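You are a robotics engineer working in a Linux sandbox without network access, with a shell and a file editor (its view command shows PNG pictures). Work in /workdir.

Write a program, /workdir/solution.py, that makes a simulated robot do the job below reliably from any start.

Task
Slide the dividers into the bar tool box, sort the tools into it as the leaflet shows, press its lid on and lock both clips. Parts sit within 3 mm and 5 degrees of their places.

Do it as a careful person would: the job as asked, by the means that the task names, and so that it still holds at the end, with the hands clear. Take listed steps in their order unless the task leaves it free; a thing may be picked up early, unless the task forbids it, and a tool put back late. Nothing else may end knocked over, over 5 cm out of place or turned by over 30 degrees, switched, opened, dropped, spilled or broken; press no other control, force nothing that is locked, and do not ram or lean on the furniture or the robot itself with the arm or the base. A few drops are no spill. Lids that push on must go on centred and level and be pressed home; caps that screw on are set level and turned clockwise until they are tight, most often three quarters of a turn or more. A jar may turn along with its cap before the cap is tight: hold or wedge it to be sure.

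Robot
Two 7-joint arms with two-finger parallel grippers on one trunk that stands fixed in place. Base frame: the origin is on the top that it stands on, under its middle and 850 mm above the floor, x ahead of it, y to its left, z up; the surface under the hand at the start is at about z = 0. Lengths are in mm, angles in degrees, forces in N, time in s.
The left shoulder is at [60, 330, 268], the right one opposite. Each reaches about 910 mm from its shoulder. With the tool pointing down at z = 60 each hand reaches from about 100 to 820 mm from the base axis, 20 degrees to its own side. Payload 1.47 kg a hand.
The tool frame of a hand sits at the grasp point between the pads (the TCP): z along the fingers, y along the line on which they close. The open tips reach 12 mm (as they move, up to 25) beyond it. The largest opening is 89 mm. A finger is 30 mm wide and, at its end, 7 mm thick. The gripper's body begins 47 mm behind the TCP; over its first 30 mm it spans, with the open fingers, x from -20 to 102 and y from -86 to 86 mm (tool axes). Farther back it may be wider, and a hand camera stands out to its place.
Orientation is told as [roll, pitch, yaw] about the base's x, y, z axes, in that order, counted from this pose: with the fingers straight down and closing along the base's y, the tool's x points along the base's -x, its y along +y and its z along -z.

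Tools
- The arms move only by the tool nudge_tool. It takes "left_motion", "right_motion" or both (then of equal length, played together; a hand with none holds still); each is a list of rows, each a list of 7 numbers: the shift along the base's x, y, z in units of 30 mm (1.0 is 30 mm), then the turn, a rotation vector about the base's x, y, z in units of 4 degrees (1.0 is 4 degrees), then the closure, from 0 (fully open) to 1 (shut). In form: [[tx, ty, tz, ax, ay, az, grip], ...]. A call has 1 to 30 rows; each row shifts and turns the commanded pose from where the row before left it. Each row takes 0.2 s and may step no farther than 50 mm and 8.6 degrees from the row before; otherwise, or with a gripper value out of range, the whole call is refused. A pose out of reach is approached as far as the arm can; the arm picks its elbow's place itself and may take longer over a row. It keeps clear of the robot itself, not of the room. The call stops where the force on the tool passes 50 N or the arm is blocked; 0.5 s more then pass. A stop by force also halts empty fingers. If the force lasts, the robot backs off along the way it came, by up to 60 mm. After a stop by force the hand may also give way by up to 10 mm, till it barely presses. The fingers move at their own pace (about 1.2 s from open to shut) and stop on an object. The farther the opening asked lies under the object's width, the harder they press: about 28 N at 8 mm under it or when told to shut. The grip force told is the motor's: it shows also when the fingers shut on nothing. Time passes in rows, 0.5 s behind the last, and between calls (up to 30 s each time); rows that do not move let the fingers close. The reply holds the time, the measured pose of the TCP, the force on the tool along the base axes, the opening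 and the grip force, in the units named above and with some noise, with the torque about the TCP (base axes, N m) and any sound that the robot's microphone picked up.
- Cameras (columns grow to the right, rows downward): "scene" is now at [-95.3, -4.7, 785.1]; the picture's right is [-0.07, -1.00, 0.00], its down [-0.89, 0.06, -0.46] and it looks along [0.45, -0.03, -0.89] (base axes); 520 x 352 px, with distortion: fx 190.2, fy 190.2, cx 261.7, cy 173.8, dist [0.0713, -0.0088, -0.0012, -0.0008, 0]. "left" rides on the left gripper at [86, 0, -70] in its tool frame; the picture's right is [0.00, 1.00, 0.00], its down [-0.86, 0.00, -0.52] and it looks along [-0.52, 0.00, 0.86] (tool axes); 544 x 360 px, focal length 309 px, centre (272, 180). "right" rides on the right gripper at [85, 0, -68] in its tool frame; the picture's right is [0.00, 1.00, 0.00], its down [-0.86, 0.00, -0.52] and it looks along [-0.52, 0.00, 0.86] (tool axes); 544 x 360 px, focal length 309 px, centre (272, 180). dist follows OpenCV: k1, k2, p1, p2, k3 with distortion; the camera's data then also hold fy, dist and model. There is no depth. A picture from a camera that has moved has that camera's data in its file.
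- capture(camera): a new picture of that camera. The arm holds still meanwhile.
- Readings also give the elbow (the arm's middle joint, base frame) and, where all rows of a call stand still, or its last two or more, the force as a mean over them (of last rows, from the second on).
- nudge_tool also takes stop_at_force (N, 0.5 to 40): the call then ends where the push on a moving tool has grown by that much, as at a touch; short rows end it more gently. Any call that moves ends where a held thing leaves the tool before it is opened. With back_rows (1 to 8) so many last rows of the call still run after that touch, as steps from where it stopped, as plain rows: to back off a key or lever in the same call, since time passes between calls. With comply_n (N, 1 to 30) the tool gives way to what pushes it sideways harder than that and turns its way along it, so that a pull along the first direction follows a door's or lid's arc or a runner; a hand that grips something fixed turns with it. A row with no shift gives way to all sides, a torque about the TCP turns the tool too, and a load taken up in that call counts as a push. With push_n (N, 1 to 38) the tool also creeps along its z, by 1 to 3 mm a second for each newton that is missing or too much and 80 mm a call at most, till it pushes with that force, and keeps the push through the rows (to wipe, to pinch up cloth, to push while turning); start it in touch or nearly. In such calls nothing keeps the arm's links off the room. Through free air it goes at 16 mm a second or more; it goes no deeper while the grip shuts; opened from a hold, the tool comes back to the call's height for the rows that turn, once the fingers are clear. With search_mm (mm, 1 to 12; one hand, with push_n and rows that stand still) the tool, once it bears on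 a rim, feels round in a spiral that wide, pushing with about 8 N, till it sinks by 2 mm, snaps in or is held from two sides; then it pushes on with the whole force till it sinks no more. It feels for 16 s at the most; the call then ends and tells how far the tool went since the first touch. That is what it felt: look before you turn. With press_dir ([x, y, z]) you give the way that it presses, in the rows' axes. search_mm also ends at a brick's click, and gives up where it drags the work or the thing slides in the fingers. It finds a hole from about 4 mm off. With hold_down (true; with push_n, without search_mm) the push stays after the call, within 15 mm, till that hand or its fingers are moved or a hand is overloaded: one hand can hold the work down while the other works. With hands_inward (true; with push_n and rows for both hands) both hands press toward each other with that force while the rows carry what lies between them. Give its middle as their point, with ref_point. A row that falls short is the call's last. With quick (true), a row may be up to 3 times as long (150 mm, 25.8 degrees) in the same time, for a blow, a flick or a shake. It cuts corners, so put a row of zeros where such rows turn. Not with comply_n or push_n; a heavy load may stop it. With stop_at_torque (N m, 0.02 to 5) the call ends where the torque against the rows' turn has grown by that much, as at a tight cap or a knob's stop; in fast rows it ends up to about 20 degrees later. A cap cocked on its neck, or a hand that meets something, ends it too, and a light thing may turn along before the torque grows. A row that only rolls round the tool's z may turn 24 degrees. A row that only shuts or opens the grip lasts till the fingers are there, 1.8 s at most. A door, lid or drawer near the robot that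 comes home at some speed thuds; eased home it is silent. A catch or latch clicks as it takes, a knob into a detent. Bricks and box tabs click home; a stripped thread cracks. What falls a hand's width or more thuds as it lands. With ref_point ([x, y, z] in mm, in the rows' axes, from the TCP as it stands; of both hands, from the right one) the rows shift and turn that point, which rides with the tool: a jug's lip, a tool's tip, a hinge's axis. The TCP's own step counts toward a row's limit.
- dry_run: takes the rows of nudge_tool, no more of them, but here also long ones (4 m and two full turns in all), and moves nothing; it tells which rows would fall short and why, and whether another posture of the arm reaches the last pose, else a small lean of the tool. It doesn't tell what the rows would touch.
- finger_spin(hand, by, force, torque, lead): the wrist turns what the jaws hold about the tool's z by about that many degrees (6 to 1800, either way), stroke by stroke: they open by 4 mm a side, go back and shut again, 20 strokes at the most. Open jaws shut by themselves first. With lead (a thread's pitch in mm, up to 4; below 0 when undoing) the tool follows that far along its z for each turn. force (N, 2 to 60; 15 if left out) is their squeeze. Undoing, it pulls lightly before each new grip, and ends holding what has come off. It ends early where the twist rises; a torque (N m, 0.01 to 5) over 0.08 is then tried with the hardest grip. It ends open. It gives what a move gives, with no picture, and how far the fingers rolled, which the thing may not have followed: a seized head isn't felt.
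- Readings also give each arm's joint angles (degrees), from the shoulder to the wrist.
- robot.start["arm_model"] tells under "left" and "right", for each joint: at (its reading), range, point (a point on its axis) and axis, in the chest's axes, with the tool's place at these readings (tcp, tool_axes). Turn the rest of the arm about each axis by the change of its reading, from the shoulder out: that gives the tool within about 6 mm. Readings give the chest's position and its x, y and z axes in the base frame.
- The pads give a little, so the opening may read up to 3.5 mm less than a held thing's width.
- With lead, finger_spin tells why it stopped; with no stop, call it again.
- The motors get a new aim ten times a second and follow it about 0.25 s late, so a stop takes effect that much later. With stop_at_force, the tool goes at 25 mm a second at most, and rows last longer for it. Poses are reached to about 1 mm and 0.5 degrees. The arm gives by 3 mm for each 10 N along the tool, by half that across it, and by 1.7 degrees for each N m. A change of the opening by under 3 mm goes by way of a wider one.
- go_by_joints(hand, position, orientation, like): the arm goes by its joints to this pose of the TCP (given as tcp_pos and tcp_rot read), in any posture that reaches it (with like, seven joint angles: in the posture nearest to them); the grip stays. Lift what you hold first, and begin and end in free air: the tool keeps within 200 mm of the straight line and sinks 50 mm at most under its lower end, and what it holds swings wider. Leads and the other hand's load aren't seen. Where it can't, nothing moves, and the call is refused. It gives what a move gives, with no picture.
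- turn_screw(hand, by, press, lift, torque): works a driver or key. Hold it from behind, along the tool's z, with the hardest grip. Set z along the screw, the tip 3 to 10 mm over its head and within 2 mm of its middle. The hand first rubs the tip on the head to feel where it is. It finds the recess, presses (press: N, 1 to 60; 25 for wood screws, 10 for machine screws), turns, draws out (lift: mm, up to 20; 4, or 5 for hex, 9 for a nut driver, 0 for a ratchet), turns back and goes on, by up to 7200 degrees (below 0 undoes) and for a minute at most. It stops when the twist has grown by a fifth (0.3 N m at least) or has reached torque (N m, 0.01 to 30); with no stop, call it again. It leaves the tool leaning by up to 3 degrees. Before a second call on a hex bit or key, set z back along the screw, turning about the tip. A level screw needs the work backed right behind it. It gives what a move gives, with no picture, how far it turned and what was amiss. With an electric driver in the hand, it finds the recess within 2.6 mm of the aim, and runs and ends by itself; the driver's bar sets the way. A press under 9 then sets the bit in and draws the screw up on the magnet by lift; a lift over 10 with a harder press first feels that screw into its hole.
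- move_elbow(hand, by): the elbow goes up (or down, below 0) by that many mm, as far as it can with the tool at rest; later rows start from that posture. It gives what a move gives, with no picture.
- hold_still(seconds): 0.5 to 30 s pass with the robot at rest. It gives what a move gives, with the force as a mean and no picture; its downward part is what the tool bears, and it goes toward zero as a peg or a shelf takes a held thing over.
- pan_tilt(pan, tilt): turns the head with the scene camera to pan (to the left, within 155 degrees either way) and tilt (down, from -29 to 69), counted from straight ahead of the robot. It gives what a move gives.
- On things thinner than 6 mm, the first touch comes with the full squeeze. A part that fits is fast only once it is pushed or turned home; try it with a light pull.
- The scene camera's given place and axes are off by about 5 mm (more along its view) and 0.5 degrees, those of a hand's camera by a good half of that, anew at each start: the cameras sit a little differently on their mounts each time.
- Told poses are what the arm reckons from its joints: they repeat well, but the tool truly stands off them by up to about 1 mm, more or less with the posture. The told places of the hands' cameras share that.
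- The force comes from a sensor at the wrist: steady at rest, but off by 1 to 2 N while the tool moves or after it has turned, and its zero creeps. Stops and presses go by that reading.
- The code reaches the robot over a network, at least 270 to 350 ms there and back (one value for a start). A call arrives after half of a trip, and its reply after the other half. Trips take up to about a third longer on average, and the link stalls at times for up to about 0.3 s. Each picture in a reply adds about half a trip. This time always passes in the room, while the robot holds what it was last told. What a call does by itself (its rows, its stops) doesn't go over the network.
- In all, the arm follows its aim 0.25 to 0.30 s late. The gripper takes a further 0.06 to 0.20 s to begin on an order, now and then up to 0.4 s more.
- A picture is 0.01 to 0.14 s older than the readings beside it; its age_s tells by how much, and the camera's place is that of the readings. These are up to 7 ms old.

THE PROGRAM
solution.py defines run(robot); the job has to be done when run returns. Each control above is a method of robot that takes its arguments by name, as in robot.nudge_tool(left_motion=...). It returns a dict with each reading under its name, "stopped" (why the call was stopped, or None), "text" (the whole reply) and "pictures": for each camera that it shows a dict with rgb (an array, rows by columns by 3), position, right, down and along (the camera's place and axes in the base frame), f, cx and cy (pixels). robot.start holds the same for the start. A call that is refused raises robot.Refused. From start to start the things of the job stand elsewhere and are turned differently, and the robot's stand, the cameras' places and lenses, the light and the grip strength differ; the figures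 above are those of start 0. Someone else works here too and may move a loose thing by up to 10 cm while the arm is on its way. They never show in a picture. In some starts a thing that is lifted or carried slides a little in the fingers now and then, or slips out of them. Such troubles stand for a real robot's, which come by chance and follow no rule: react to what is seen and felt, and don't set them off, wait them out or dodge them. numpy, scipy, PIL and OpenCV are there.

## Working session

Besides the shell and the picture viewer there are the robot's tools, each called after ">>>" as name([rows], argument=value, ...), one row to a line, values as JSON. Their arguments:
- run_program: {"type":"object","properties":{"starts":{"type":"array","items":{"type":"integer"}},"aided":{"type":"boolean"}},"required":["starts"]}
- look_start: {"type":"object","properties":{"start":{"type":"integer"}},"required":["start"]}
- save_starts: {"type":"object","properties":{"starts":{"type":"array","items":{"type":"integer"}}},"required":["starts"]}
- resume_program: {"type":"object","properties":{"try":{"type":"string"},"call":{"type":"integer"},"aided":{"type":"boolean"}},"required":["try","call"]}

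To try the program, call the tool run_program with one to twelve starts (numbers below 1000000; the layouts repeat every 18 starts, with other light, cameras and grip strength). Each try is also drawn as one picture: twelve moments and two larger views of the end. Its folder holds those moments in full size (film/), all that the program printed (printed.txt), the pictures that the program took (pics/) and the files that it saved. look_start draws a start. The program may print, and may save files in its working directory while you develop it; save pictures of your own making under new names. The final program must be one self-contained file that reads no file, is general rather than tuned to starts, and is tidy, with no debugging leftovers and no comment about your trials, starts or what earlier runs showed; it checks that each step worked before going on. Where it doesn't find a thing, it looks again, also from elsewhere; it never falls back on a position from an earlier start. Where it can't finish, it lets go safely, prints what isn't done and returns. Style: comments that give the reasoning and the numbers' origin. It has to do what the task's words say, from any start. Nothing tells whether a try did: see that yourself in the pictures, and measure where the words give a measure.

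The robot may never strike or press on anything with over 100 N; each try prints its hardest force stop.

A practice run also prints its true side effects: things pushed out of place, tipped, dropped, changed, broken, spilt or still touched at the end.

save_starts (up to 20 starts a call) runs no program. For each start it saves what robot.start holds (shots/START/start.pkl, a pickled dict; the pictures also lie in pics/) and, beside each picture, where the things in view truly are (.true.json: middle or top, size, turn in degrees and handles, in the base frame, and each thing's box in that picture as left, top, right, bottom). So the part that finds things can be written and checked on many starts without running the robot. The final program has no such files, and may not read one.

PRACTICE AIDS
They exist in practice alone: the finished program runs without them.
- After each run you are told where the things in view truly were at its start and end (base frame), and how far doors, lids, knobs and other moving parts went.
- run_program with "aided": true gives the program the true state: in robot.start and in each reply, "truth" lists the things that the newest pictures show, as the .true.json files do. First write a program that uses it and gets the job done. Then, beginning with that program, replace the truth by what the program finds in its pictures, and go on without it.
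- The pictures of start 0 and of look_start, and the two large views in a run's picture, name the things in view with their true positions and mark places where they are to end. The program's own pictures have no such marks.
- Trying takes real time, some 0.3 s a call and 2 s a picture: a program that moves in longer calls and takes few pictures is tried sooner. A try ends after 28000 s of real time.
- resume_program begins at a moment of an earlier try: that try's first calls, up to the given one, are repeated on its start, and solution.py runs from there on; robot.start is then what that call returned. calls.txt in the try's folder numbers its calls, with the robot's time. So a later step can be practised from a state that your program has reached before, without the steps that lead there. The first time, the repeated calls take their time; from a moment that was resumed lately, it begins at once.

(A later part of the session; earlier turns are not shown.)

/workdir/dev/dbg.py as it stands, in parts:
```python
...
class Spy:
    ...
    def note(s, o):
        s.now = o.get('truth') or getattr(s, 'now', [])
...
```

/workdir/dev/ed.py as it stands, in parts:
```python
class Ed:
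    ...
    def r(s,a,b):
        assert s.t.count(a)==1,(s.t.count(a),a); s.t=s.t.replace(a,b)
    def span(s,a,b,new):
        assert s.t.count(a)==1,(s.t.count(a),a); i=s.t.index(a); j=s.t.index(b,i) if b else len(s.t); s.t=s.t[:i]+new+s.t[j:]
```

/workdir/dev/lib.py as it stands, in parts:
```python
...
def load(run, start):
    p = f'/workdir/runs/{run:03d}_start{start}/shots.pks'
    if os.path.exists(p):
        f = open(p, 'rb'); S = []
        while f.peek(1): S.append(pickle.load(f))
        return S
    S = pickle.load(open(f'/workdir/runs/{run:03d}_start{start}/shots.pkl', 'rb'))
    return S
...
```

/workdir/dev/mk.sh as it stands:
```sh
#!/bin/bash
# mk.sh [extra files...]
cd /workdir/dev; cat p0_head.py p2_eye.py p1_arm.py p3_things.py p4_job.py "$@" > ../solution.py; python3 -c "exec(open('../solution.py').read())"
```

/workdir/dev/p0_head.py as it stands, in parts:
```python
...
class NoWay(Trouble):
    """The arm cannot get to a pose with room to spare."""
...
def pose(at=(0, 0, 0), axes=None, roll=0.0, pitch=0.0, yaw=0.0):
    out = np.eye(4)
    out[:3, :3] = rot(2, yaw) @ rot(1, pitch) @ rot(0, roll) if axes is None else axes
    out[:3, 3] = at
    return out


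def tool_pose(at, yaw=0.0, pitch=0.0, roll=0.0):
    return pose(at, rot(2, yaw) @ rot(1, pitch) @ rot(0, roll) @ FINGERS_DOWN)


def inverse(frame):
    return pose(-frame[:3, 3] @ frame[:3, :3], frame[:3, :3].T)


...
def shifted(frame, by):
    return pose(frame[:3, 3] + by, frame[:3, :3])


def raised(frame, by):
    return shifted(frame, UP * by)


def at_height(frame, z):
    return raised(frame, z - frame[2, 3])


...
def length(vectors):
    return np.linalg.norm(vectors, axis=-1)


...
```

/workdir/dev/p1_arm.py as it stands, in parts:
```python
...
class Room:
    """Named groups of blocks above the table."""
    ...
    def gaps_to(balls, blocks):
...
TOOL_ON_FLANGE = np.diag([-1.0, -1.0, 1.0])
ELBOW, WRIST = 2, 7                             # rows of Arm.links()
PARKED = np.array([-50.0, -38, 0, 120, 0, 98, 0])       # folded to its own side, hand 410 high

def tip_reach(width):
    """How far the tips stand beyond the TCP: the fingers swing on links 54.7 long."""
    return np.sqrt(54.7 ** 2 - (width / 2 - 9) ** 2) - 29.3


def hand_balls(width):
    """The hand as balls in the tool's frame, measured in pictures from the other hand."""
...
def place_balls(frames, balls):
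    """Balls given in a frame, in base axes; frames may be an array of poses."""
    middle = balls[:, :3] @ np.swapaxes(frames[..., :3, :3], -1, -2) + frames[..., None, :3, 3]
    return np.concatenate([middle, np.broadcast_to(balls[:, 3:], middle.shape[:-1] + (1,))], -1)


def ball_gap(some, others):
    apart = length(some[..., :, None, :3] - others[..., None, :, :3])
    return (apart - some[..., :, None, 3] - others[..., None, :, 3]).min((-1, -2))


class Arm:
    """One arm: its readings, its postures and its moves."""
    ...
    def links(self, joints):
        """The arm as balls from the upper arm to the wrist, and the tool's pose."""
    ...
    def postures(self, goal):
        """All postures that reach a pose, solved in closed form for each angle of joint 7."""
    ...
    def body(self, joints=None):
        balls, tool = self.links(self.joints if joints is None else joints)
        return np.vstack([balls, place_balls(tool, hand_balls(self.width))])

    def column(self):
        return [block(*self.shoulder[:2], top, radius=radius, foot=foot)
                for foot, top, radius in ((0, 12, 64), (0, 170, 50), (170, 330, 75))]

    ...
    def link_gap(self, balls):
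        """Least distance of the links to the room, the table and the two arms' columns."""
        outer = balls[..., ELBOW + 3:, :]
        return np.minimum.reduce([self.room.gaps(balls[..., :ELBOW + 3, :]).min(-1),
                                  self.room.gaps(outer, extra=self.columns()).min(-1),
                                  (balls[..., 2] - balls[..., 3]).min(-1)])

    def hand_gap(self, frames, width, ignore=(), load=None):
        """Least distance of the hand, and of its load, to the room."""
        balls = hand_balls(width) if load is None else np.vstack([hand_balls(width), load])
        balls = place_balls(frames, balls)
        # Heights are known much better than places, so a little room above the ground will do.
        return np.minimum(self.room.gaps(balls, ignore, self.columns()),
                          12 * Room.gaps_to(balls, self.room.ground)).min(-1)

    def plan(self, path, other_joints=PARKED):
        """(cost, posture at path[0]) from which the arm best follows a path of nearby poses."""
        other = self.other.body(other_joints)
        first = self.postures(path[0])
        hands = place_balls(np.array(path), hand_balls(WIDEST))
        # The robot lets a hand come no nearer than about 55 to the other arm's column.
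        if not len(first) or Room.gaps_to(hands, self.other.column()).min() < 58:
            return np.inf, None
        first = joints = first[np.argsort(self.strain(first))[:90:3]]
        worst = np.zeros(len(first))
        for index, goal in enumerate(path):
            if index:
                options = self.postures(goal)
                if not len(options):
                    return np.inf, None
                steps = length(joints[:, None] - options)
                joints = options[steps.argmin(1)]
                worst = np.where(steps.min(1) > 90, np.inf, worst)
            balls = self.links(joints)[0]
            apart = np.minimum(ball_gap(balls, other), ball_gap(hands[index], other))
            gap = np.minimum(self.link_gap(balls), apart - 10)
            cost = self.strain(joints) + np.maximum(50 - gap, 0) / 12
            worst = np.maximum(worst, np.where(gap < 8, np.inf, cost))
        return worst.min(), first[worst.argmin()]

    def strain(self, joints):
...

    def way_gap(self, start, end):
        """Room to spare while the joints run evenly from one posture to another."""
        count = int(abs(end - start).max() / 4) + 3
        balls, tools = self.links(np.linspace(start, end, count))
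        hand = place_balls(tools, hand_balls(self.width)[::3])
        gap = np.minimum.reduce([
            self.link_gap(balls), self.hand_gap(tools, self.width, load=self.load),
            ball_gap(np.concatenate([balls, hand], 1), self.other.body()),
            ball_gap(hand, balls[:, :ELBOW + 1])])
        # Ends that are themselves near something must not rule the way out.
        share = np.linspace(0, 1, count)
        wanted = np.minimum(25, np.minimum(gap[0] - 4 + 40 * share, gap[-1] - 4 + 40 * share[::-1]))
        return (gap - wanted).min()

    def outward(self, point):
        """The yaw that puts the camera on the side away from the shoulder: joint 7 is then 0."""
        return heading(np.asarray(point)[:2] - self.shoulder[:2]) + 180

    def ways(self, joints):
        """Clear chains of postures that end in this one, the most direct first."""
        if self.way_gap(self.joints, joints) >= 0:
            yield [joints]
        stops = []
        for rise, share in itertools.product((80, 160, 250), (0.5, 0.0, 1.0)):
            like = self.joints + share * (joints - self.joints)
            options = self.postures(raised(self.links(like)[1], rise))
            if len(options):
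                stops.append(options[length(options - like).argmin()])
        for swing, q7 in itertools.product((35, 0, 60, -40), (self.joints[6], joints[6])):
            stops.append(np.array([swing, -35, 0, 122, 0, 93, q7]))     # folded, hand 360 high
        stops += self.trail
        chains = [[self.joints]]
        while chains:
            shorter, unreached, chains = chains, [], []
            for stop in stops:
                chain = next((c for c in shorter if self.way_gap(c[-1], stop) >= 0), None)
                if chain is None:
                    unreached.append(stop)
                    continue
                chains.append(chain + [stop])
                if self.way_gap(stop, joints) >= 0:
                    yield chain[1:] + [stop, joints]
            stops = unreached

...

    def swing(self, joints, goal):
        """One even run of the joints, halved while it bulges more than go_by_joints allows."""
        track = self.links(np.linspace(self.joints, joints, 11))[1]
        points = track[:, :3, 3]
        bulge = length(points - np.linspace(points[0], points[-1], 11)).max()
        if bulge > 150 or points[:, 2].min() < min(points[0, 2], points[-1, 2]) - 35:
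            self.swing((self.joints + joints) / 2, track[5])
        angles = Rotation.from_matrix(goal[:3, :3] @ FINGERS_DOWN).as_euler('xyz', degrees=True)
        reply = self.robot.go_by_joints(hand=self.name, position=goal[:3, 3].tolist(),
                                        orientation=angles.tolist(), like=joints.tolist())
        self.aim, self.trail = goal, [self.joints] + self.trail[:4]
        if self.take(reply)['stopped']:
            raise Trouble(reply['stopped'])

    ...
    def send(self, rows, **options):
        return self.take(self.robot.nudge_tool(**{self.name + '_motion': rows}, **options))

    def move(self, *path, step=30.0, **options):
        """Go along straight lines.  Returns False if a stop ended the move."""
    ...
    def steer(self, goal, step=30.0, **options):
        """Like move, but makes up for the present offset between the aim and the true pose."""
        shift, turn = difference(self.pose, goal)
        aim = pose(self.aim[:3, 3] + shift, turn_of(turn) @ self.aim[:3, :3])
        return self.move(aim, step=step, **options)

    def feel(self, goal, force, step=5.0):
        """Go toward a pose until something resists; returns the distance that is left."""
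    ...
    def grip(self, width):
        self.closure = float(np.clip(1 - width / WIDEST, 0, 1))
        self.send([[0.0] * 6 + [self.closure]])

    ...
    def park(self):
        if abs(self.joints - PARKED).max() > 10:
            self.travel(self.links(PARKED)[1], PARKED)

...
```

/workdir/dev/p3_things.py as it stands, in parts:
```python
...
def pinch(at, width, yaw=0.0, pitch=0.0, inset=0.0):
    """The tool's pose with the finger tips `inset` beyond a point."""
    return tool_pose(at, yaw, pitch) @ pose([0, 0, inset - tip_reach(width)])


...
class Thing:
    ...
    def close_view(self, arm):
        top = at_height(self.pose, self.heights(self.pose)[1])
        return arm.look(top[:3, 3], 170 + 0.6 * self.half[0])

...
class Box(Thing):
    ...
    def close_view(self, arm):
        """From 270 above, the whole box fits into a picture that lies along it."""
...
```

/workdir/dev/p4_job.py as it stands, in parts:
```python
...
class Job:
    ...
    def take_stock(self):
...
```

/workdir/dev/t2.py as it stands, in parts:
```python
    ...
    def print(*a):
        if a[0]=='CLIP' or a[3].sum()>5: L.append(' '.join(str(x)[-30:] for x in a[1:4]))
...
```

View /workdir/start0/pics/000_scene.png

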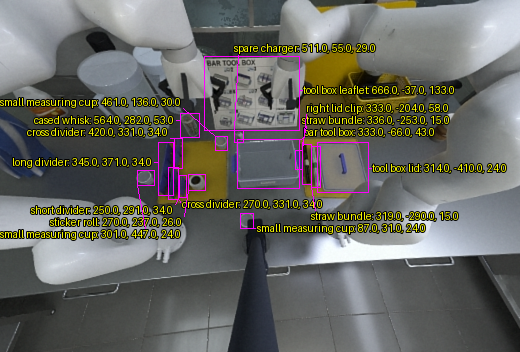

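```bash
cd /workdir/dev; ls; ls ../runs | tail -20; cat t4.py jlib.py lib.py vlib.py sum.py lg ed.py
```

```text
a1.py
base0.py
c1.py
c2.py
c3.py
cal1.pkl
cal1.py
cal18.pkl
cal2.pkl
cal2.py
cal3.py
dbg.py
dbg_old.py
e1.py
e2.py
e3.py
e4.py
ed.py
jlib.py
kin0.py
lg
lib.py
mk.sh
models.py
mont.py
p0_head.py
p1_arm.py
p2_eye.py
p3_things.py
p4_job.py
sum.py
t1.py
t2.py
t3.py
t4.py
t5.py
truth18.pkl
v1.py
v2.py
v3.py
v4.py
v5.py
v6.py
v7.py
viz.py
vlib.py
x0.py
x1.py
x10.py
x11.py
x12.py
x2.py
x3.py
x4.py
x5.py
x6.py
x7.py
x8.py
x9.py
020_start30
020_start31
020_start32
020_start33
020_start34
020_start35
021_start2
022_start2
023_start0
023_start10
023_start7
023_start9
024_start0
024_start10
024_start7
024_start9
025_start0
025_start10
025_start7
025_start9
# offline feasibility with truth
import sys,pickle,time
for f in ('p0_head','p2_eye','p1_arm','p3_things','p4_job'): exec(compile(open(f+'.py').read(),f+'.py','exec'))
np.set_printoptions(precision=1,suppress=True,linewidth=200)
A=pickle.load(open('truth18.pkl','rb'))
def mkjob(st):
    class Rb: start=pickle.load(open(f'../shots/{st}/start.pkl','rb'))
    job=Job(Rb); T=sorted(A[st],key=lambda t:t['centre'][1]); used=[]
    key={'long':'long','left':'cross','righ':'cross','shor':'short','char':'spare','stic':'stick','cup ':'small','whis':'cased','whit':'straw','blac':'straw','lid':'tool box lid','box':'bar tool'}
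    for th in job.things+[job.box]:
        t=[t for t in T if t['name'].startswith(key[th.name[:4]]) and not any(t is u for u in used)][0]; used.append(t)
        F=pose(t['centre'],yaw=t['yaw']); job.note(th,at_height(F,0) if th is job.box else F)
    x,y=job.things[0].pose[:2,3]; lf=[t['centre'] for t in T if 'leaflet' in t['name']]; lx,ly=lf[0][:2] if lf else (x+290,y-400)
    job.note_leaflet(pose([lx-27,ly,133])); P=pose([x+271+8,y+117+8,0])
    job.room.groups['pitchers']=[block(*apply(P,top),radius=r) for top,r in (((-8,-8,309),112),((-109,30,280),40),((140,-138,285),108),((15,-160,260),35))]
    job.room.groups['unseen']=[block(300,y,260,500,200) for y in (900,-900)]
    return job
if __name__=='__main__':
  for st in map(int,sys.argv[1:]) if sys.argv[1:] else range(18):
    job=mkjob(st); t0=time.time(); L=[]
    for th in job.things:
        try:
            r=job.choose(th,[])
            if r.cost>6 or not r.into_box: L.append(f'{"" if r.into_box else "RELAY "}{th.name} {r.arm.name[0]} {r.cost:.1f}')
        except Trouble as e: L.append('!!!'+th.name+str(th.pose[:2,3]))
        job.note(th,job.box.pose@th.place); th.packed=True
    t1=time.time()
    for e in (0,180):
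        E=job.box.pose@pose(yaw=e); W=job.clip_ways(E); tm=next(job.clip_teams(E),None)
        L.append(f'clip {len(W)} '+(f'{tm[0].name[0]} w{tm[1]} {[round(w[0],1) for w in W if np.array_equal(w[3],tm[2]) and w[1] is tm[0]][0]}' if tm else '!!!'))
    print(st,round(t1-t0,1),round(time.time()-t1,1),job.box.pose[:2,3],round(heading(job.box.pose[:,0])),' | '.join(L))
from vlib import *
for f in ('p3_things','p4_job'): exec(compile(open(f'/workdir/dev/{f}.py').read(), f, 'exec'))
import vlib
def sview(s, mount=None):
    h = hand_balls(s['w'])[:-6]
    if s.get('load') is not None: h = np.vstack([h, s['load']])
    return View(dict(s, rgb=rgb(s)), s['mount'] if mount is None else mount, place_balls(s['pose'], h))
def tbox(s):
    t = [t for t in s['truth'] if t['name']=='bar tool box']
    return pose([*t[0]['centre'][:2],0], yaw=t[0]['yaw']) if t else None
def restore(run, st, call):
    class R: start=pickle.load(open('/workdir/shots/0/start.pkl','rb'))
    job=Job(R); s=pickle.load(open(f'/workdir/runs/{run:03d}_start{st}/state{call}.pkl','rb'))
    for t, d in zip(job.things + [job.box], s['things']): t.__dict__.update(d)
    job.room.__dict__.update(s['room']); job.trays = s['trays']
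    return job
import pickle, cv2, numpy as np, glob, json, sys, time
import os
if os.path.exists("/tmp/m.png"): os.remove("/tmp/m.png")
np.set_printoptions(precision=2, suppress=True, linewidth=200)
def load(run, start):
    p = f'/workdir/runs/{run:03d}_start{start}/shots.pks'
    if os.path.exists(p):
        f = open(p, 'rb'); S = []
        while f.peek(1): S.append(pickle.load(f))
        return S
    S = pickle.load(open(f'/workdir/runs/{run:03d}_start{start}/shots.pkl', 'rb'))
    return S
def rgb(s): return s['rgb'] if 'rgb' in s else cv2.imdecode(s['png'], 1)
def mont(ims, cols, out='/tmp/m.png', scale=1, labels=None):
    ims = [cv2.resize(np.ascontiguousarray(i if i.ndim == 3 else np.dstack([i] * 3)).astype(np.uint8), None, fx=scale, fy=scale, interpolation=cv2.INTER_AREA if scale < 1 else cv2.INTER_CUBIC) for i in ims]
    h = max(i.shape[0] for i in ims); w = max(i.shape[1] for i in ims); rows = -(-len(ims) // cols)
    M = np.zeros((rows * h, cols * w, 3), np.uint8)
    for k, i in enumerate(ims):
        if labels: cv2.putText(i, str(labels[k]), (3, 13), 0, .45, (255, 40, 40), 1, cv2.LINE_AA)
        M[k // cols * h:k // cols * h + i.shape[0], k % cols * w:k % cols * w + i.shape[1]] = i
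    cv2.imwrite(out, M[..., ::-1])
from lib import *
for f in ('p0_head','p1_arm','p2_eye'): exec(compile(open(f'/workdir/dev/{f}.py').read(), f, 'exec'))
def mkview(s, mount=None):
    p = dict(s, rgb=rgb(s))
    if s['hand'] == 'scene': return View(p)
    return View(p, np.eye(4) if mount is None else mount, place_balls(s['pose'], hand_balls(s['w'])[:-6]))
def draw(v, pieces, F, im=None, k=1, col=(255,0,0)):
    if im is None: im = cv2.resize(np.clip(v.rgb,0,255).astype(np.uint8), None, fx=k, fy=k, interpolation=cv2.INTER_CUBIC)
    for p in pieces:
        for z in v.outline(p, F)[1]: cv2.circle(im, (int(((z.real+.5)*k-.5)*16), int(((z.imag+.5)*k-.5)*16)), 10, col, -1, cv2.LINE_AA, 4)
    return im
def crop(im, v, F, k, r):
    c = v.project(F[:3,3]); return cv2.getRectSubPix(im, (2*r, 2*r), (float(c.real*k), float(c.imag*k)))
def tpose(t): return pose(t['centre'], yaw=t.get('yaw', 0))
def rect(v, F, xs, ys, z, s):
    X, Y = np.meshgrid(np.arange(*xs, s), np.arange(ys[1], ys[0], -s))
    return sample(v.rgb, v.project(apply(F, np.dstack([X, Y, X*0+z])))).clip(0,255).astype(np.uint8)
RUNS = {st: 18 if st < 20 else 19 if st < 28 else 20 for st in range(18, 36)}
def truths(st):
    T = []
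    for t in pickle.load(open(f'/workdir/runs/{RUNS[st]:03d}_start{st}/truth.pkl', 'rb')):
        if not any(u['name'] == t['name'] and length(np.subtract(u['centre'], t['centre'])) < 9 for u in T): T.append(t)
    return T
def tget(T, name): return [tpose(t) for t in T if t['name'] == name]
#!/usr/bin/env python3
# sum.py RUN [starts]: one line per step; clean steps are abbreviated
import sys, glob, re
run = int(sys.argv[1]); sel = sys.argv[2:]
for d in sorted(glob.glob(f'/workdir/runs/{run:03d}_start*'), key=lambda d: int(d.split('start')[1])):
    st = d.split('start')[1]
    if sel and st not in sel: continue
    L = open(d + '/log.txt').read().split('\n'); out = []; cur = ['stock']
    for l in L:
        l = l.replace(' divider', '').replace('-0. ', '0 ').replace('  ', ' ')
        if l.startswith('STEP'): out.append(cur); cur = [re.sub(r' cpu.*', '', l[5:]).replace(' call ', '#')]
        elif l.startswith('INSPECT'): cur.append('I' + re.sub(r'^INSPECT [a-z ]+(\d )?', ' ', l).replace(', ', ',').replace('true ', 't'))
        elif l.startswith('RAISE'): cur.append('!' + l[6:60])
        elif l.startswith(('HUNT', 'CLIP', 'VERDICT', 'real', 'Runtime', 'NOTE')) or 'Error' in l: cur.append(l[:260])
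        elif l.startswith('  left') and float(l.split()[1]) > 5.5: cur.append('L' + l.split()[1])
        elif 'RELAY' in l: cur.append('RELAY')
        elif 'REFUSED' in l: cur.append('REF')
    out.append(cur); print('==', st, end=' ')
    for c in out:
        D = []
        for x in c:
            if D and D[-1][0] == x: D[-1][1] += 1
            else: D.append([x, 1])
        t = '|'.join(x + (f' x{n}' if n > 1 else '') for x, n in D)
        if len(c) == 1 + (c[0] != 'stock') + (c[0][:4] == 'stic') and all(x[0] == 'I' for x in c[1:]): print('{' + c[0].replace(' ', '')[:3] + c[0][c[0].find('#'):] + (re.search(r't\(?(\[.*?\]|None)', c[-1]).group(1) if len(c) > 1 else '') + '}', end='')
        else: print('\n  ', t[:900])
#!/bin/bash
# lg RUN START FROM TO [width]
awk -v a=$3 -v b=$4 '/^   #/{n=substr($1,2)+0} n>=a && n<=b' /workdir/runs/$(printf %03d $1)_start$2/log.txt | grep -v ' captu ' | sed -E "s/ t=[0-9.]+//; s/'stop_at_force': /f/; s/stopped in row [0-9]+ \([a-z]+ hand\)://; s/nudge //; s/ T\[[^]]*\]//; s/^ +//; s/ +/ /g; s/\.0\b//g" | cut -c1-${5:-170}
class Ed:
    def __init__(s,f): s.f=f; s.t=open(f).read()
    def __enter__(s): return s
    def __exit__(s,e,*a):
        if e is None: open(s.f,'w').write(s.t)
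    def r(s,a,b):
        assert s.t.count(a)==1,(s.t.count(a),a); s.t=s.t.replace(a,b)
    def span(s,a,b,new):
        assert s.t.count(a)==1,(s.t.count(a),a); i=s.t.index(a); j=s.t.index(b,i) if b else len(s.t); s.t=s.t[:i]+new+s.t[j:]
```

```bash
cd /workdir/dev; cat c3.py c2.py; grep -h REFUSED ../runs/02[345]*/log.txt | cut -c1-260 | sed -E "s/\{.*//" | sort | uniq -c | sort -rn | head -20
```

```text
from jlib import *
import re
class R: start=pickle.load(open('/workdir/shots/0/start.pkl','rb'))
job=Job(R); A={'l':job.arms[0],'r':job.arms[1]}
def feats(arm,q0,q1,w):
    balls,tools=arm.links(np.linspace(q0,q1,25)); hand=place_balls(tools,hand_balls(w)); P=tools[:,:3,3]
    mast=job.room.groups['mast']; o=arm.other.body()
    return np.array([Room.gaps_to(hand,mast).min(),Room.gaps_to(balls,mast).min(),Room.gaps_to(hand,arm.column()).min(),Room.gaps_to(balls[:,5:],arm.column()).min(),ball_gap(hand,balls[:,:3]).min(),
      Room.gaps_to(hand,arm.other.column()).min(),Room.gaps_to(balls,arm.other.column()).min(),ball_gap(hand,o).min(),ball_gap(balls,o).min(),
      200-length(P-np.linspace(P[0],P[-1],25)).max(),50+P[:,2].min()-min(P[0,2],P[-1,2])]).round()
def scan(runs):
  ok=[];bad=[]
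  for f in sum([glob.glob(f'/workdir/runs/{r:03d}_start*/log.txt') for r in runs],[]):
    W={'l':89,'r':89}; known=set()
    for l in open(f):
        m=re.match(r'   #\d+ (go_by|nudge) ([lr]) .*t=\S+ (\[.*?\]) (\[.*?\]) .* w=([\d.]+)',l)
        if m:
            h=m[2]; arm=A[h]; W[h]=min(float(m[5]),89)
            if m[1]=='go_by':
                q=np.array(eval(re.search(r'q(\[.*?\])',l)[1]),float)
                if len(known)==2: ok.append(feats(arm,arm.joints,q,W[h]))
                known.add(h)
            else:
                o=arm.postures(tool_pose(eval(m[3]),*eval(m[4])[::-1]))
                if not len(o): continue
                q=o[length(o-arm.joints).argmin()]
                if 'out of reach' in l: print('short',feats(arm,q,q,W[h]),l[l.index('(row'):][:80])
            arm.joints=q
        elif 'REFUSED go' in l:
            k=eval(l[l.index('{'):]); h=k['hand'][0]; bad.append(feats(A[h],A[h].joints,np.array(k['like']),W[h]))
  ok=np.array(ok); print('hand-mast link-mast hand-col link-col hand-upper hand-ocol link-ocol hand-o link-o bulge sink'); print(len(ok)); print(np.sort(ok,0)[[0,2,10]]); print(np.unique((np.array(bad)/6).round()*6,axis=0))
if __name__=='__main__': scan(eval(sys.argv[1]))
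from jlib import *
TRUE = {'long': 'long divider', 'left': 'cross divider', 'righ': 'cross divider', 'shor': 'short divider', 'char': 'spare charger', 'stic': 'sticker roll', 'cup ': 'small measuring cup', 'whis': 'cased whisk', 'whit': 'straw bundle', 'blac': 'straw bundle', 'lid': 'tool box lid', 'box': 'bar tool box'}
rng=np.random.default_rng(0)
def shots(runs):
    for run in runs:
        for d in sorted(glob.glob(f'/workdir/runs/{run:03d}_start*')):
            st=int(d.split('start')[1])
            for s in load(run,st):
                s['id']=f"{run}/{st}/{s['call']}"; yield s
def close(runs,names=None):
    T={t.name:t for t in packing_list()}; R=collections.defaultdict(list)
    for s in shots(runs):
        if not s['tag'].startswith('locate') or s['tag']=='locate box' or not s['truth']: continue
        th=T[s['tag'][7:]]
        if names and th.name[:4] not in names: continue
        v=sview(s); C=[t for t in s['truth'] if t['name']==TRUE[th.name[:4]]]
        if not C or v.told[2,3]>380: continue
        t=min(C, key=lambda t: abs(v.project(np.array(t['centre']))-v.centre)); P=tpose(t)
        if abs(v.project(P[:3,3])-v.centre)>40 or t['tilt']>3 or all(abs(apply(inverse(s['box']),P[:3,3])[:2])<(120,90)): continue
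        step=min(15,300/length(th.half[:2])); turns=(0,) if th.round else np.arange(-12,12,step)
        sc,F=detect(th.pieces,P@pose([*rng.normal(0,4,2),0]),[v],18,turns,2)[0]
        sc2,G=polish(th.pieces,F,[v],(0,1) if th.round else (0,1,5))
        R[type(th).__name__].append((length((F-P)[:2,3]),length((G-P)[:2,3]),sc2,s['id']))
    for k,r in R.items():
        a=np.array([x[:3] for x in r]); print(k,len(r),'max',a[:,:2].max(0),'mean',a[:,:2].mean(0),'minscore %.2f'%a[:,2].min(),[(x[3],round(x[1],1)) for x in r if x[1]>3])
def inspections(runs):
    for s in shots(runs):
        if s['tag']!='locate box' or not s['truth'] or tbox(s) is None: continue
        B=tbox(s); last=None
        for th in packing_list():
            C=[t for t in s['truth'] if t['name']==TRUE[th.name[:4]] and length((apply(inverse(B),t['centre'])-th.place[:3,3])*[1,1.3,3])<15]
            if C: last=th,C[0]
        if last: yield s,B,*last
def insp(runs,names=None,show=None):
    R=collections.defaultdict(list); ims=[]; L=[]
    for s,B,th,t in inspections(runs):
        if names and th.name[:4] not in names or th.name=='lid': continue
        v=sview(s); sb,F=polish(Box.pieces,B,[v]); R['box'].append((length((F-B)[:2,3]),0,sb,s['id']))
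        B=pose(B[:3,3],F[:3,:3]); true=apply(inverse(B),t['centre'])
        start=F@th.place; up=th.round and start[2,2]>.9; pieces=getattr(th,'inside',th.pieces)
        sc,G=detect(pieces,start,[v],12,(0,) if up else np.arange(-12,13,3),2)[0]
        sc,G=polish(pieces,G,[v],(0,1) if up else (0,1,5)); th.pose=G
        e=(apply(inverse(F),G[:3,3])-true)[:2]
        if isinstance(th,Divider): e=e*abs(th.place[:2,1])
        R[type(th).__name__].append((length(e),th.misplacement(F)[1],sc,s['id'],e.round(1)))
        if show and length(e)>show: ims.append(crop(draw(v,pieces,G,k=3),v,G,3,200)); L.append(s['id']+str(e.round(1)))
    for k,r in R.items():
        a=np.array([x[:3] for x in r]); print(k,len(r),'max',a[:,:2].max(0),'mean',a[:,:2].mean(0),'minscore %.2f'%a[:,2].min(),[(x[3],round(float(x[0]),1)) for x in r if x[0]>2.3][:8])
    if ims: mont(ims[:12],4,labels=L)
     40    REFUSED go_by_joints it found no way there; nothing moved 
```

```bash
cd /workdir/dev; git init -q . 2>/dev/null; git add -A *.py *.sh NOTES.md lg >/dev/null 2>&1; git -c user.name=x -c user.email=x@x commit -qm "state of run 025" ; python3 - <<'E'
from ed import Ed
with Ed('p1_arm.py') as e:
    e.r('''        # The robot lets a hand come no nearer than about 55 to the other arm's column.
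        if not len(first) or Room.gaps_to(hands, self.other.column()).min() < 58:
            return np.inf, None
''','''        # The robot lets a hand come no nearer than about 60 to the other arm's column.
        to_column = Room.gaps_to(hands, self.other.column()).min()
        if not len(first) or to_column < 58:
            return np.inf, None
''')
    e.r("        return worst.min(), first[worst.argmin()]\n", "        return worst.min() + max(85 - to_column, 0) / 5, first[worst.argmin()]\n")
    e.span("    def way_gap(self, start, end):", "    def outward(", '''    def spare(self, joints, ease):
        """The room that postures have beyond what is wanted, a column for each kind of obstacle.

        The robot itself refuses moves that come too near its own parts, so these margins may
        be eased without danger.
        """
        balls, tools = self.links(joints)
        hand = place_balls(tools, hand_balls(self.width)[::3])
        lowest = hand if self.load is None else place_balls(tools, self.load)
        return np.stack([
            self.link_gap(balls) - 25,
            self.hand_gap(tools, self.width, load=self.load) - 25,
            (lowest[..., 2] - lowest[..., 3]).min(-1) - TALLEST_LOOSE_THING,
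            Room.gaps_to(hand, self.room.groups['mast']) - 45 + ease,
            Room.gaps_to(hand, self.other.column()) - 70 + ease,
            ball_gap(np.concatenate([balls, hand], -2), self.other.body()) - 60 + ease,
            ball_gap(hand, balls[..., :ELBOW + 1, :]) - 65 + ease], -1)

''')
    e.span("    def ways(self, joints):", "    def swing(", '''    def stops(self, joints):
        """Postures by way of which the arm might get to this one."""
        stops = []
        for shift, share in itertools.product(
                ((0, 0, 80), (0, 0, 160), (0, 0, 250), (110, 0, 30), (220, 0, 80),
                 (60, 110, 30), (60, -110, 30)), (0.5, 0.0, 1.0)):
            like = self.joints + share * (joints - self.joints)
            options = self.postures(shifted(self.links(like)[1], shift))
            if len(options):
                stops.append(options[length(options - like).argmin()])
        for swing, q7 in itertools.product((35, 0, 60, -40), (self.joints[6], joints[6])):
            stops.append(np.array([swing, -35, 0, 122, 0, 93, q7]))     # folded, hand 360 high
        return np.array(stops + self.trail)

    def way(self, joints, refused, ease):
        """The shortest chain of clear, even runs of the joints that ends in this posture."""
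        def clear(start, end):
            share = np.linspace(0, 1, int(abs(end - start).max() / 4) + 3)[:, None]
            spare = self.spare(start + share * (end - start), ease)
            # Ends that are themselves near something must not rule the run out.
            wanted = np.minimum(spare[0] + 40 * share, spare[-1] + 40 * share[::-1]) - 4
            return ((spare >= np.minimum(wanted, 0)).all()
                    and all(abs(leg - [start, end]).max() > 5 for leg in refused))

        if clear(self.joints, joints):
            return [joints]
        stops, chains = self.stops(joints), [[self.joints]]
        least = self.spare(np.array([self.joints, joints]), ease).min(0, initial=0)
        stops = stops[(self.spare(stops, ease) >= least).all(1)]
        for chain in chains:        # breadth first: the list grows while it is read
            reached = np.array([clear(chain[-1], stop) for stop in stops], bool)
            for stop in stops[reached]:
                if clear(stop, joints):
                    return chain[1:] + [stop, joints]
                chains.append(chain + [stop])
            stops = stops[~reached]
        return None

    # Moves

    def travel(self, goal, joints=None):
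        """Go through free air by the joints."""
        if joints is None:
            cost, joints = self.plan([goal])
            if not np.isfinite(cost):
                raise NoWay(f'the {self.name} arm does not reach {goal[:3, 3].round()}')
        refused = []
        for _ in range(12):
            chain = self.way(joints, refused, 0) or self.way(joints, refused, 30)
            if chain is None:
                break
            try:
                for stop in chain:
                    began = self.joints
                    self.swing(stop, goal if stop is joints else self.links(stop)[1])
                return
            except self.robot.Refused:
                refused += [np.array([start, stop]) for start in (began, self.joints)]
        raise NoWay(f'the {self.name} arm finds no clear way to {goal[:3, 3].round()}')

''')
    e.r("ELBOW, WRIST = 2, 7                             # rows of Arm.links()\n", "ELBOW = 2                                       # its row in Arm.links()\nTALLEST_LOOSE_THING = 115.0                     # the standing whisk, wherever it may be moved\n")
E
grep -n WRIST\\b p*.py; python3 t4.py
```

```text
0 2.8 1.9 [333. -66.] -90 clip 24 r w60 1.2 | clip 38 l w60 0.6
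1 2.5 1.0 [243. -99.] -4 sticker roll l 7.0 | white straws r 6.3 | clip 25 l w60 0.4 | clip 4 r w0 13.0
2 1.8 1.9 [ 310. -167.] -84 clip 20 r w60 0.3 | clip 42 l w60 0.9
3 2.8 0.8 [ 309. -175.] -176 white straws r 6.0 | clip 6 r w89.0 3.0 | clip 11 r w89.0 2.1
4 2.1 1.6 [317. -15.] 91 black straws r 6.5 | clip 24 r w60 0.1 | clip 25 r w60 1.7
5 2.7 1.6 [ 358. -161.] -95 charger r 6.7 | black straws r 8.0 | clip 24 r w60 0.5 | clip 44 r w60 0.1
6 2.7 0.9 [356. -80.] -15 clip 4 r w89.0 3.1 | clip 24 r w60 1.4
7 3.0 1.1 [ 259. -118.] 179 white straws r 8.8 | clip 8 r w89.0 4.2 | clip 23 l w60 0.3
8 2.7 1.1 [246. -59.] 146 white straws r 8.0 | clip 4 r w89.0 4.4 | clip 30 l w60 0.0
9 2.4 1.0 [379. -60.] 18 RELAY sticker roll l 5.4 | clip 4 r w89.0 2.1 | clip 22 l w60 0.5
10 3.9 0.7 [ 289. -200.] 170 right cross divider r 6.8 | white straws r 8.7 | black straws r 11.9 | clip 2 r w89.0 2.2 | clip 4 r w89.0 2.0
11 3.0 2.2 [217. -91.] -96 RELAY sticker roll l 4.2 | clip 8 r w89.0 3.4 | clip 33 l w0 2.1
12 2.3 1.4 [ 394. -154.] -80 left cross divider r 6.3 | charger l 10.2 | clip 20 r w60 0.2 | clip 44 r w60 0.1
13 2.0 1.3 [318. -60.] -89 right cross divider l 7.3 | short divider l 6.7 | black straws l 13.9 | clip 22 r w60 1.5 | clip 34 r w60 0.1
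14 3.1 0.9 [ 203. -126.] -177 right cross divider l 8.3 | short divider l 6.5 | whisk l 9.6 | white straws r 11.2 | clip 6 r w60 5.6 | clip 32 r w60 0.3
15 1.9 1.3 [333. -34.] -86 short divider l 8.2 | clip 30 r w60 0.7 | clip 30 r w60 0.1
16 2.0 1.0 [232. -72.] 6 left cross divider l 6.4 | clip 41 r w60 0.0 | clip 2 r w0 12.8
17 2.4 1.7 [ 346. -156.] -93 charger l 7.8 | cup 1 r 6.2 | black straws r 8.8 | clip 24 r w60 0.6 | clip 44 l w60 0.5bash: git: command not found
```

```bash
cd /workdir/dev; mkdir -p bak; cp p*.py bak/; ls ../runs/025_start0/; python3 sum.py 25 0; echo; n=$(ls ../runs/025_start0/state* | sed 's/.*state//; s/.pkl//' | sort -n | tail -2 | head -1); ./lg 25 0 $n $((n+40)) 200; sed -n "$((n-1)),$((n+2))p" ../runs/025_start0/calls.txt | cut -c1-150
```

```text
calls.txt
film
film.png
log.txt
pics
printed.txt
shots.pks
solution.py
state137.pkl
state158.pkl
state199.pkl
state245.pkl
state264.pkl
state287.pkl
state310.pkl
state361.pkl
state382.pkl
state403.pkl
state48.pkl
state630.pkl
state658.pkl
state75.pkl
state96.pkl
== 0 {stok}{lon#48[0,-1,0]}{lef#75[0,-1,0]}
   right cross#96|L45.9|L45.7|I 0.46 [-0.5 0 0 ] 0.4 t([0,0,0],0,0)
{sho#137[-1,1,0]}
   charger#158|I 0.89 [ 2.2 0.3 0 ] 2.1 t([2,2,0],0,0)|L20.9|!Trouble it was not where it had been seen|I 0.90 [ 2.1 0.3 0 ] 2.0 t([2,2,0],0,0)|L21.0|!Trouble it was not where it had been seen|I 0.94 [ 1.9 0.6 0 ] 1.1 t([2,2,0],0,0)

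   sticker roll#199|!Trouble it was not where it had been seen|I 0.98 0.23 [-8.8 -0.1 0 ] 0.0 t([-9,1,0],0,0)|I 0.98 [-1.2 0.1 0 ] 0.0 t([-1,1,0],0,0)
{cup#245[0,0,0]}{cup#264[0,0,0]}{cup#287[-1,0,0]}
   whisk#310|L12.9|I 0.63 [ 0.3 7.7 0 ] 1.5 t([-3,3,0],90,1)|I 0.69 0.55 [-3.7 -4.6 0 ] 0.8 t([-4,-5,0],90,0)|I 0.67 [-3.2 -0.4 0 ] 0.9 t([-3,-1,0],90,0)|I 0.68 [-1.4 -0.8 0 ] 1.8 t([0,-1,0],90,0)
{whi#361[0,0,0]}{bla#382[1,-1,0]}
   lid#403|L8.5|I 0.87 [0 -4.4 0 ] 0.0 t([0,0,0],0,0)|L11.0|L10.9|L10.8|L7.4|I 0.81 [ 0.1 -4.5 0 ] 0.0 t([0,0,0],0,0)|I 0.93 [ 0.2 -4.4 0 ] 0.1 t([0,0,0],0,0)|I 0.88 [ 0.4 -4.4 0 ] 0.0 t([0,0,0],0,0)|I 0.93 [ 0.4 -4.4 0 ] 0.0 t([0,0,0],0,0)|L11.2|L11.1|L10.9|L7.7|I 0.81 [ 0.3 -3.5 0 ] 1.1 t([0,0,0],0,0)|L13.3|L10.5|L7.3|I 0.88 [0 -4.6 0 ] 0.1 t([0,0,0],0,0)|L11.5|L10.6|L10.7|L7.3|I 0.88 [ 0.1 3. 0 ] 1.0 t([0,0,0],0,0)|I 0.90 [ 0.6 -4.5 0 ] 0.0 t([0,0,0],0,0)|L11.3 x2|I 0.92 [ 0.3 2.8 0 ] 1.0 t([0,0,0],0,0)|L12.0|I 0.92 [ 0.1 2.4 0 ] 0.9 t([0,0,0],0,0)

   right clip#630|CLIP right 60 x2

   left clip#658|CLIP right 60|!NoWay the left arm finds no clear way to [ 392. -128. |CLIP left 60|VERDICT {'whisk': ([-1, -3, 0], 90, 0)} []|real 2077 cpu 40

SPOT box True 0.61 [341. -58. 0.] err [ -1.2 -1. -43. ] 0.8
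INSPECT lid 0.92 [ 0.1 2.4 -0. ] 0.9 true ([0, 0, 0], 0, 0)
STEP right clip call 630 cpu 37
CLIP right 60
#631 l d=[0,0,0] [380.8,-57.5,216.3] [0,31,-0.4] F[0.1,0.3,0] w=0/22.8
#632 go_by l [339.5,27.3,173.9] [-0.1,0.1,90.9] F[0.3,0.2,0.2] w=0/22.8 q[44,-7,3,134,0,53,-42]
#633 l d=[0.1,-0.3,-47.2] [339.5,27.1,127] [0.1,-0.1,90.8] F[0,0.3,-0.1] w=0/22.2
#634 l {f4} d=[0,0,-24] [339.6,26.8,115] [0.1,0,90.8] F[-0.5,0.4,1.1] w=0/22.6 FORCE
#635 l d=[0,0,-7] [340.3,26.2,114.8] [0,0.1,90.7] F[-4.5,4,14.6] w=0/22.4
#636 r d=[0,0,0] [230.5,-533.1,408.8] [0.2,0,129.9] F[-0.1,0.2,-0.1] w=59.7/0.1
#637 go_by r [343.2,-241.5,145.9] [0.4,-30,90.9] F[-0.1,-0.2,0.3] w=59.7/0 q[0,-27,-1,160,37,55,64]
#638 r d=[0.2,-0.1,-97] [343.7,-241,48.7] [-0.4,-29.9,91] F[0.3,0.1,0.7] w=59.7/0.1
#639 r d=[-0.5,11.9,0.2] [342.9,-229.4,48.6] [-0.4,-29.9,90.9] F[-0.1,-0.2,0.5] w=59.7/0
#640 r {f18} d=[-0.1,20.1,46.9] [345.7,-222.5,102.8] [0.1,-30.4,90.4] F[-0.5,-1.5,2.3] w=59.7/0.5 FORCE
#641 r d=[-2.3,-19.1,43.1] [342.2,-241.1,144.9] [0.1,-29.7,90.8] F[-0.1,0.1,-0.1] w=59.7/0
#642 go_by r [230.1,-533.3,409.3] [-0.4,0.2,129.8] F[-0.1,0.5,-0.3] w=59.7/0 q[-49,-38,-1,120,0,98,0]
#643 l d=[0,0,8] [340.9,26.5,122.8] [-0.1,0.1,90.9] F[-0.2,0.1,-0.1] w=0/22.7
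#644 l d=[0,0,60] [340.9,26.4,183] [-0.2,0.1,90.9] F[-0.1,-0.1,-0.3] w=0/23
CLIP right 60
#645 l d=[0,0,0] [341.1,26.2,182.8] [-0.1,0.1,90.9] F[-0.1,-0.1,-0.1] w=0/23.1
#646 go_by l [339.4,27.1,174.6] [-0.1,0,90.9] F[-0.3,0,0.3] w=0/23.1 q[43,-7,4,134,1,53,-42]
#647 l d=[0.2,-0.1,-47.9] [340.1,26.9,127] [-0.1,0,90.9] F[-0.2,-0.2,0.2] w=0/22
#648 l {f4} d=[0,0,-24] [340.1,27.2,115.1] [-0.1,0,90.9] F[0,-0.2,0.7] w=0/22.2 FORCE
#649 l d=[0,0,-7] [341.3,26.2,115] [-0.3,0.1,90.9] F[-1.8,3.6,13.5] w=0/21.5
#650 r d=[0,0,0] [230.6,-533.1,408.8] [-0.2,0,129.8] F[-0.2,0.4,-0.6] w=59.7/0
#651 go_by r [343.5,-239.3,149.9] [0.1,-19.9,91.1] F[0,0.1,0] w=59.7/0 q[5,-30,1,160,26,52,78]
#652 r d=[-0.2,-0,-97.1] [343.2,-239.2,52.8] [-0.1,-20.1,90.8] F[0,0.1,-0.1] w=59.7/0.1
#653 r d=[-0.1,12.4,-0] [343.2,-226.7,52.7] [-0.2,-20.1,90.8] F[-0.1,0.1,-0.3] w=59.7/0.1
#654 r {f18} d=[-0.2,19.6,47.1] [343.6,-210.2,99.9] [-0.2,-20,90.1] F[0.1,-7.5,0.9] w=60/0.8 heard: click
#655 r d=[0.5,-32,50] [343.7,-240.3,150.1] [-0.2,-20.1,90.7] F[0.1,0.2,-0.1] w=59.7/0
#656 go_by r [230,-533.8,409.2] [0,0.1,130] F[0.1,0.6,-0.2] w=59.7/0 q[-49,-38,-1,120,0,98,0]
#657 l d=[0,0,8] [339.6,27.4,115.6] [-0.1,0,90.9] F[-0.1,-0.1,-0.1] w=0/22.7
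#658 l d=[0,0,60] [339.7,27.6,175.6] [-0.1,0.1,90.9] F[0.1,0,-0.2] w=0/22.7
STEP left clip call 658 cpu 38
CLIP right 60
#659 l d=[0,0,0] [339.9,27.5,175.4] [-0.1,0.1,90.9] F[0,0,-0.2] w=0/23
RAISE NoWay the left arm finds no clear way to [ 392. -128. 179.]
left clip: the left arm finds no clear way to [ 392. -128. 179.]
CLIP left 60
#660 go_by l [229.7,533.1,409] [0,0,-130] F[0,0.2,-0.4] w=0/23 q[-49,-38,-1,120,0,98,0]
#661 r d=[0,0,0] [230.4,-533.7,408.9] [0.1,0,130] F[-0.1,0.5,-0.3] w=0/21.9
#662 go_by r [341.7,-142.4,174.4] [0.1,0,-179] F[0,0.6,-0.2] w=0/22.9 q[31,-22,2,148,1,54,32]
#663 r d=[0.3,-0.6,-47.7] [342.4,-143.7,126.8] [0,-0.1,-179.1] F[-0.1,0.4,-0.1] w=0/22.8
#664 r {f4} d=[0,0,-24] [342.2,-144.1,115] [-0.1,0,-179.1] F[-0.4,0,0.6] w=0/21.9 FORCE
#665 r d=[0,0,-7] [343.1,-143.5,115] [-0.1,0.1,-179.1] F[-4.9,-3.7,15.7] w=0/22.3
#666 l d=[0,0,0] [230.6,533.6,409.1] [0.1,0.1,-130] F[0.1,0.1,-0.1] w=60/0
#667 go_by l [338,123.2,150.1] [-0.1,-19.9,-89.2] F[0.1,0.1,-0.1] w=60.4/0 q[30,-24,-1,157,27,40,100]
#668 l d=[0.2,0.1,-97.3] [339.1,123.2,52.7] [-0.2,-20,-89.2] F[0,0.1,-0.1] w=60/0
#669 l d=[-0.7,-12.4,0.1] [337.6,111.4,52.6] [-0.2,-20,-89.2] F[-0.1,0.3,0] w=60/0.1
#670 l {f18} d=[1,-19.8,47.2] [337.8,95,99.8] [-0.4,-19.7,-89.3] F[-1,10.4,2.1] w=60.8/1 heard: click
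629 1183.8 s go_by_joints
630 1184.2 s capture
631 1187.2 s nudge_tool
632 1190.2 s go_by_joints
```

```bash
cd /workdir/dev; python3 - <<'E'
from lib import *
S=load(25,0); n=0
for s in S:
    C=[t for t in s['truth'] or [] if 'clip' in t['name']]
    if C and n<2: print(s['call'],s['tag'],C); n+=1
print([ (s['call'],[t['name'][0] for t in s['truth'] or [] if 'clip' in t['name']]) for s in S[-12:]])
print([t for t in S[-1]['truth']][:3])
E
cat x12.py | head -50
```

```text
10 survey  [{'name': 'right lid clip', 'centre': [333.0, -204.0, 58.0], 'handles': [[333.0, -204.0, 49.0]], 'moves': 'turns', 'axis': [1.0, 0.0, 0.0], 'pivot': [333.0, -196.0, 70.0], 'now': 149.5, 'shut_open': [0.0, 150.0]}]
12 survey  [{'name': 'right lid clip', 'centre': [333.0, -204.0, 58.0], 'handles': [[333.0, -204.0, 49.0]], 'moves': 'turns', 'axis': [1.0, 0.0, 0.0], 'pivot': [333.0, -196.0, 70.0], 'now': 149.5, 'shut_open': [0.0, 150.0]}, {'name': 'left lid clip', 'centre': [333.0, 73.0, 58.0], 'handles': [[333.0, 73.0, 49.0]], 'moves': 'turns', 'axis': [-1.0, 0.0, 0.0], 'pivot': [333.0, 65.0, 70.0], 'now': 149.5, 'shut_open': [0.0, 150.0]}]
[(560, ['l', 'r']), (566, ['l', 'r']), (574, ['l', 'r']), (578, ['l', 'r']), (587, ['r', 'l']), (593, ['r', 'l']), (599, ['r', 'l']), (607, ['l', 'r']), (616, ['r', 'l']), (622, ['r', 'l']), (630, ['r', 'l']), (678, ['l', 'r'])]
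[{'name': 'bar tool box', 'centre': [347.0, -57.0, 43.0], 'size': [266.0, 195.0, 86.0], 'yaw': -90.0, 'tilt': 0, 'foot_top_z': [0.0, 86.0]}, {'name': 'long divider', 'centre': [389.0, -56.0, 32.0], 'size': [238.0, 13.0, 55.0], 'yaw': -90.0, 'tilt': 0, 'foot_top_z': [4.0, 59.0]}, {'name': 'cross divider', 'centre': [322.0, -17.0, 32.0], 'size': [128.0, 13.0, 55.0], 'yaw': 1.0, 'tilt': 0, 'foot_top_z': [4.0, 59.0]}]
def run(robot):
    job = Job(robot); L, R = job.arms
    for a in job.arms: a.closure = 1 - a.width / 89
    def state():
        T = robot.capture(camera=arm.name)['truth']
        print('STATE', {t['name'][:5]: t.get('now', (t['centre'], t.get('yaw'))) for t in T if 'clip' in t['name'] or 'bar' in t['name'] or 'whisk' in t['name']})
    for a in job.arms: a.park()
    t = [t for t in robot.capture(camera='scene')['truth'] if t['name'] == 'bar tool box'][0]; job.set_box(pose([*t['centre'][:2], 0], yaw=t['yaw']))
    for end, arm, side in ((0, R, -1), (180, L, 1)):
        E = job.box @ pose(yaw=end)
        f = lambda u, v, z: E @ pose([u, side * v, z], roll=-side * 25) @ pinch([0, -side * 44.5, 0], 89, 180)
        arm.grip(89); arm.travel(f(158, 52, 125))
        arm.steer(f(158, 52, 50)); arm.steer(f(158, 37, 28), step=5); state()
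        arm.move(f(158, 37, 60), step=4); state()
        arm.move(f(158, 37, 104), step=4); state()
        arm.steer(f(132, 28, 106), step=8)
        arm.move(raised(arm.aim, -14), step=2, stop_at_force=4); state()
        arm.move(raised(arm.aim, -4), step=2); state(); arm.heard = ''
        for k in range(7):
            arm.move(shifted(arm.aim, E[:3, 0] * -3 - UP * .4), step=1.6); state()
            if 'click' in arm.heard: break
        arm.move(raised(arm.aim, 8), step=2); arm.move(raised(arm.aim, 40)); state(); arm.park()
def finish(): pass
```

```bash
cd /workdir/dev; cat > h1.py <<'E'

RESUME = '/workdir/runs/025_start0/state630.pkl'
def HOOK():
    def do(job):
        job.take_stock(); L, R = job.arms; arm = R; rb = job.robot
        def state(tag):
            T = rb.capture(camera='scene')['truth']
            print('STATE', tag, {t['name'][:5]: t.get('now', (t['centre'][:2], t.get('yaw'))) for t in T if 'right lid' in t['name'] or 'bar' in t['name']})
            return T
        L.park(); R.park(); rb.pan_tilt(pan=-25, tilt=60)
        t = [t for t in state('start') if t['name'] == 'bar tool box'][0]; job.note(job.box, pose([*t['centre'][:2], 0], yaw=t['yaw']))
        E = job.box.pose; press = E @ pinch([-85, 0, 90], 0, 180)
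        L.grip(0); L.travel(raised(press, 60)); L.steer(raised(press, 12)); L.move(raised(L.aim, -24), step=3, stop_at_force=4); L.move(raised(L.aim, -12), step=2)
        t = [t for t in state('held') if t['name'] == 'bar tool box'][0]; E = pose([*t['centre'][:2], 0], yaw=t['yaw'])
        def corner(pitch, roll, flip, width):
            side = -1 if roll > 0 else 1
            c = pose(roll=roll) @ tool_pose([0, 0, 0], 0, pitch) @ pose([-15, -side * width / 2, -tip_reach(width)], yaw=flip)
            return lambda u, v, z: E @ pose([u, side * v, z]) @ c
        def reopen():
            f = corner(0, 0, 180, 60); arm.move(raised(arm.aim, 40)); arm.grip(60); arm.steer(f(146, 30, 120)); arm.move(f(146, 30, 72), f(152, 30, 58), f(156, 30, 55), f(156, 30, 45), f(153.5, 30, 45), step=8); arm.move(f(160, 30, 45), f(160, 30, 130)); state('reopened')
        arm.grip(60); arm.travel(corner(0, 0, 180, 60)(162, 30, 135))
        for pitch in (0, 10, 20, 30):
            f = corner(pitch, 0, 180, 60); a = np.radians(pitch); n = np.array([np.cos(a), -np.sin(a)]); e = np.array([np.sin(a), np.cos(a)])
            g = lambda d, s: f(130.5 + d * n[0] + s * e[0], 30, 70 + d * n[1] + s * e[1])
            arm.steer(at_height(g(36, -32), 140)); arm.steer(g(36, -32)); left = arm.feel(g(16, -32), 2.5, step=1.5); print('TOUCH d', pitch, 16 + left)
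            rows = arm.rows((arm.aim, shifted(arm.aim, E[:3, :3] @ [45 * e[0], 0, 45 * e[1]])), 2.5)
            arm.send(rows, push_n=5, press_dir=(E[:3, :3] @ [-n[0], 0, -n[1]]).tolist()); arm.aim = arm.pose
            print('CORNER', (inverse(E) @ arm.pose @ inverse(inverse(E) @ f(0, 30, 0)))[:3, 3])
            arm.move(shifted(arm.aim, E[:3, 0] * 15), step=5); state(f'edge {pitch}'); reopen()
        for roll in (20, -20):
            f = corner(0, roll, 180, 89); arm.grip(89); arm.steer(f(138, 54, 135)); arm.steer(f(138, 54, 38)); left = arm.feel(f(138, 34, 38), 2.5, step=1.5); v = 34 + left; print('TOUCH v', v)
            arm.steer(f(138, v - 1.5, 38), step=1.5)
            A = np.radians(np.arange(-64, 51, 19)); P = [f(138 + 27 * (np.cos(a) - np.cos(A[0])), v - 1.5 - (a - A[0]) * .5, 38 + 27 * (np.sin(a) - np.sin(A[0]))) for a in A]
            off = arm.aim[:3, 3] - P[0][:3, 3]
            for p in (P[1:3], P[3:5], P[5:]): arm.move(*[shifted(q, off) for q in p], step=3); state(f'side {roll}')
            arm.move(f(144, 54, 86), f(160, 54, 100)); reopen()
        L.move(raised(L.aim, 12), step=2)
    Job.do = do
E
python3 - <<'E'
from ed import Ed
with Ed('/workdir/dev/dbg.py') as e:
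    e.r("job.box.close_view(job.arms[1]); job.arms[1].park()\n","job.box.close_view(job.arms[1]); last = spy.now; job.arms[1].park(); spy.now = last\n")
    e.r("            s.n += 1; s.note(o)\n","            s.n += 1; s.note(o)\n            if s.n > 750: raise RuntimeError('too many calls')\n")
E
bash mk.sh dbg.py h1.py
```

```text
(no output)
```

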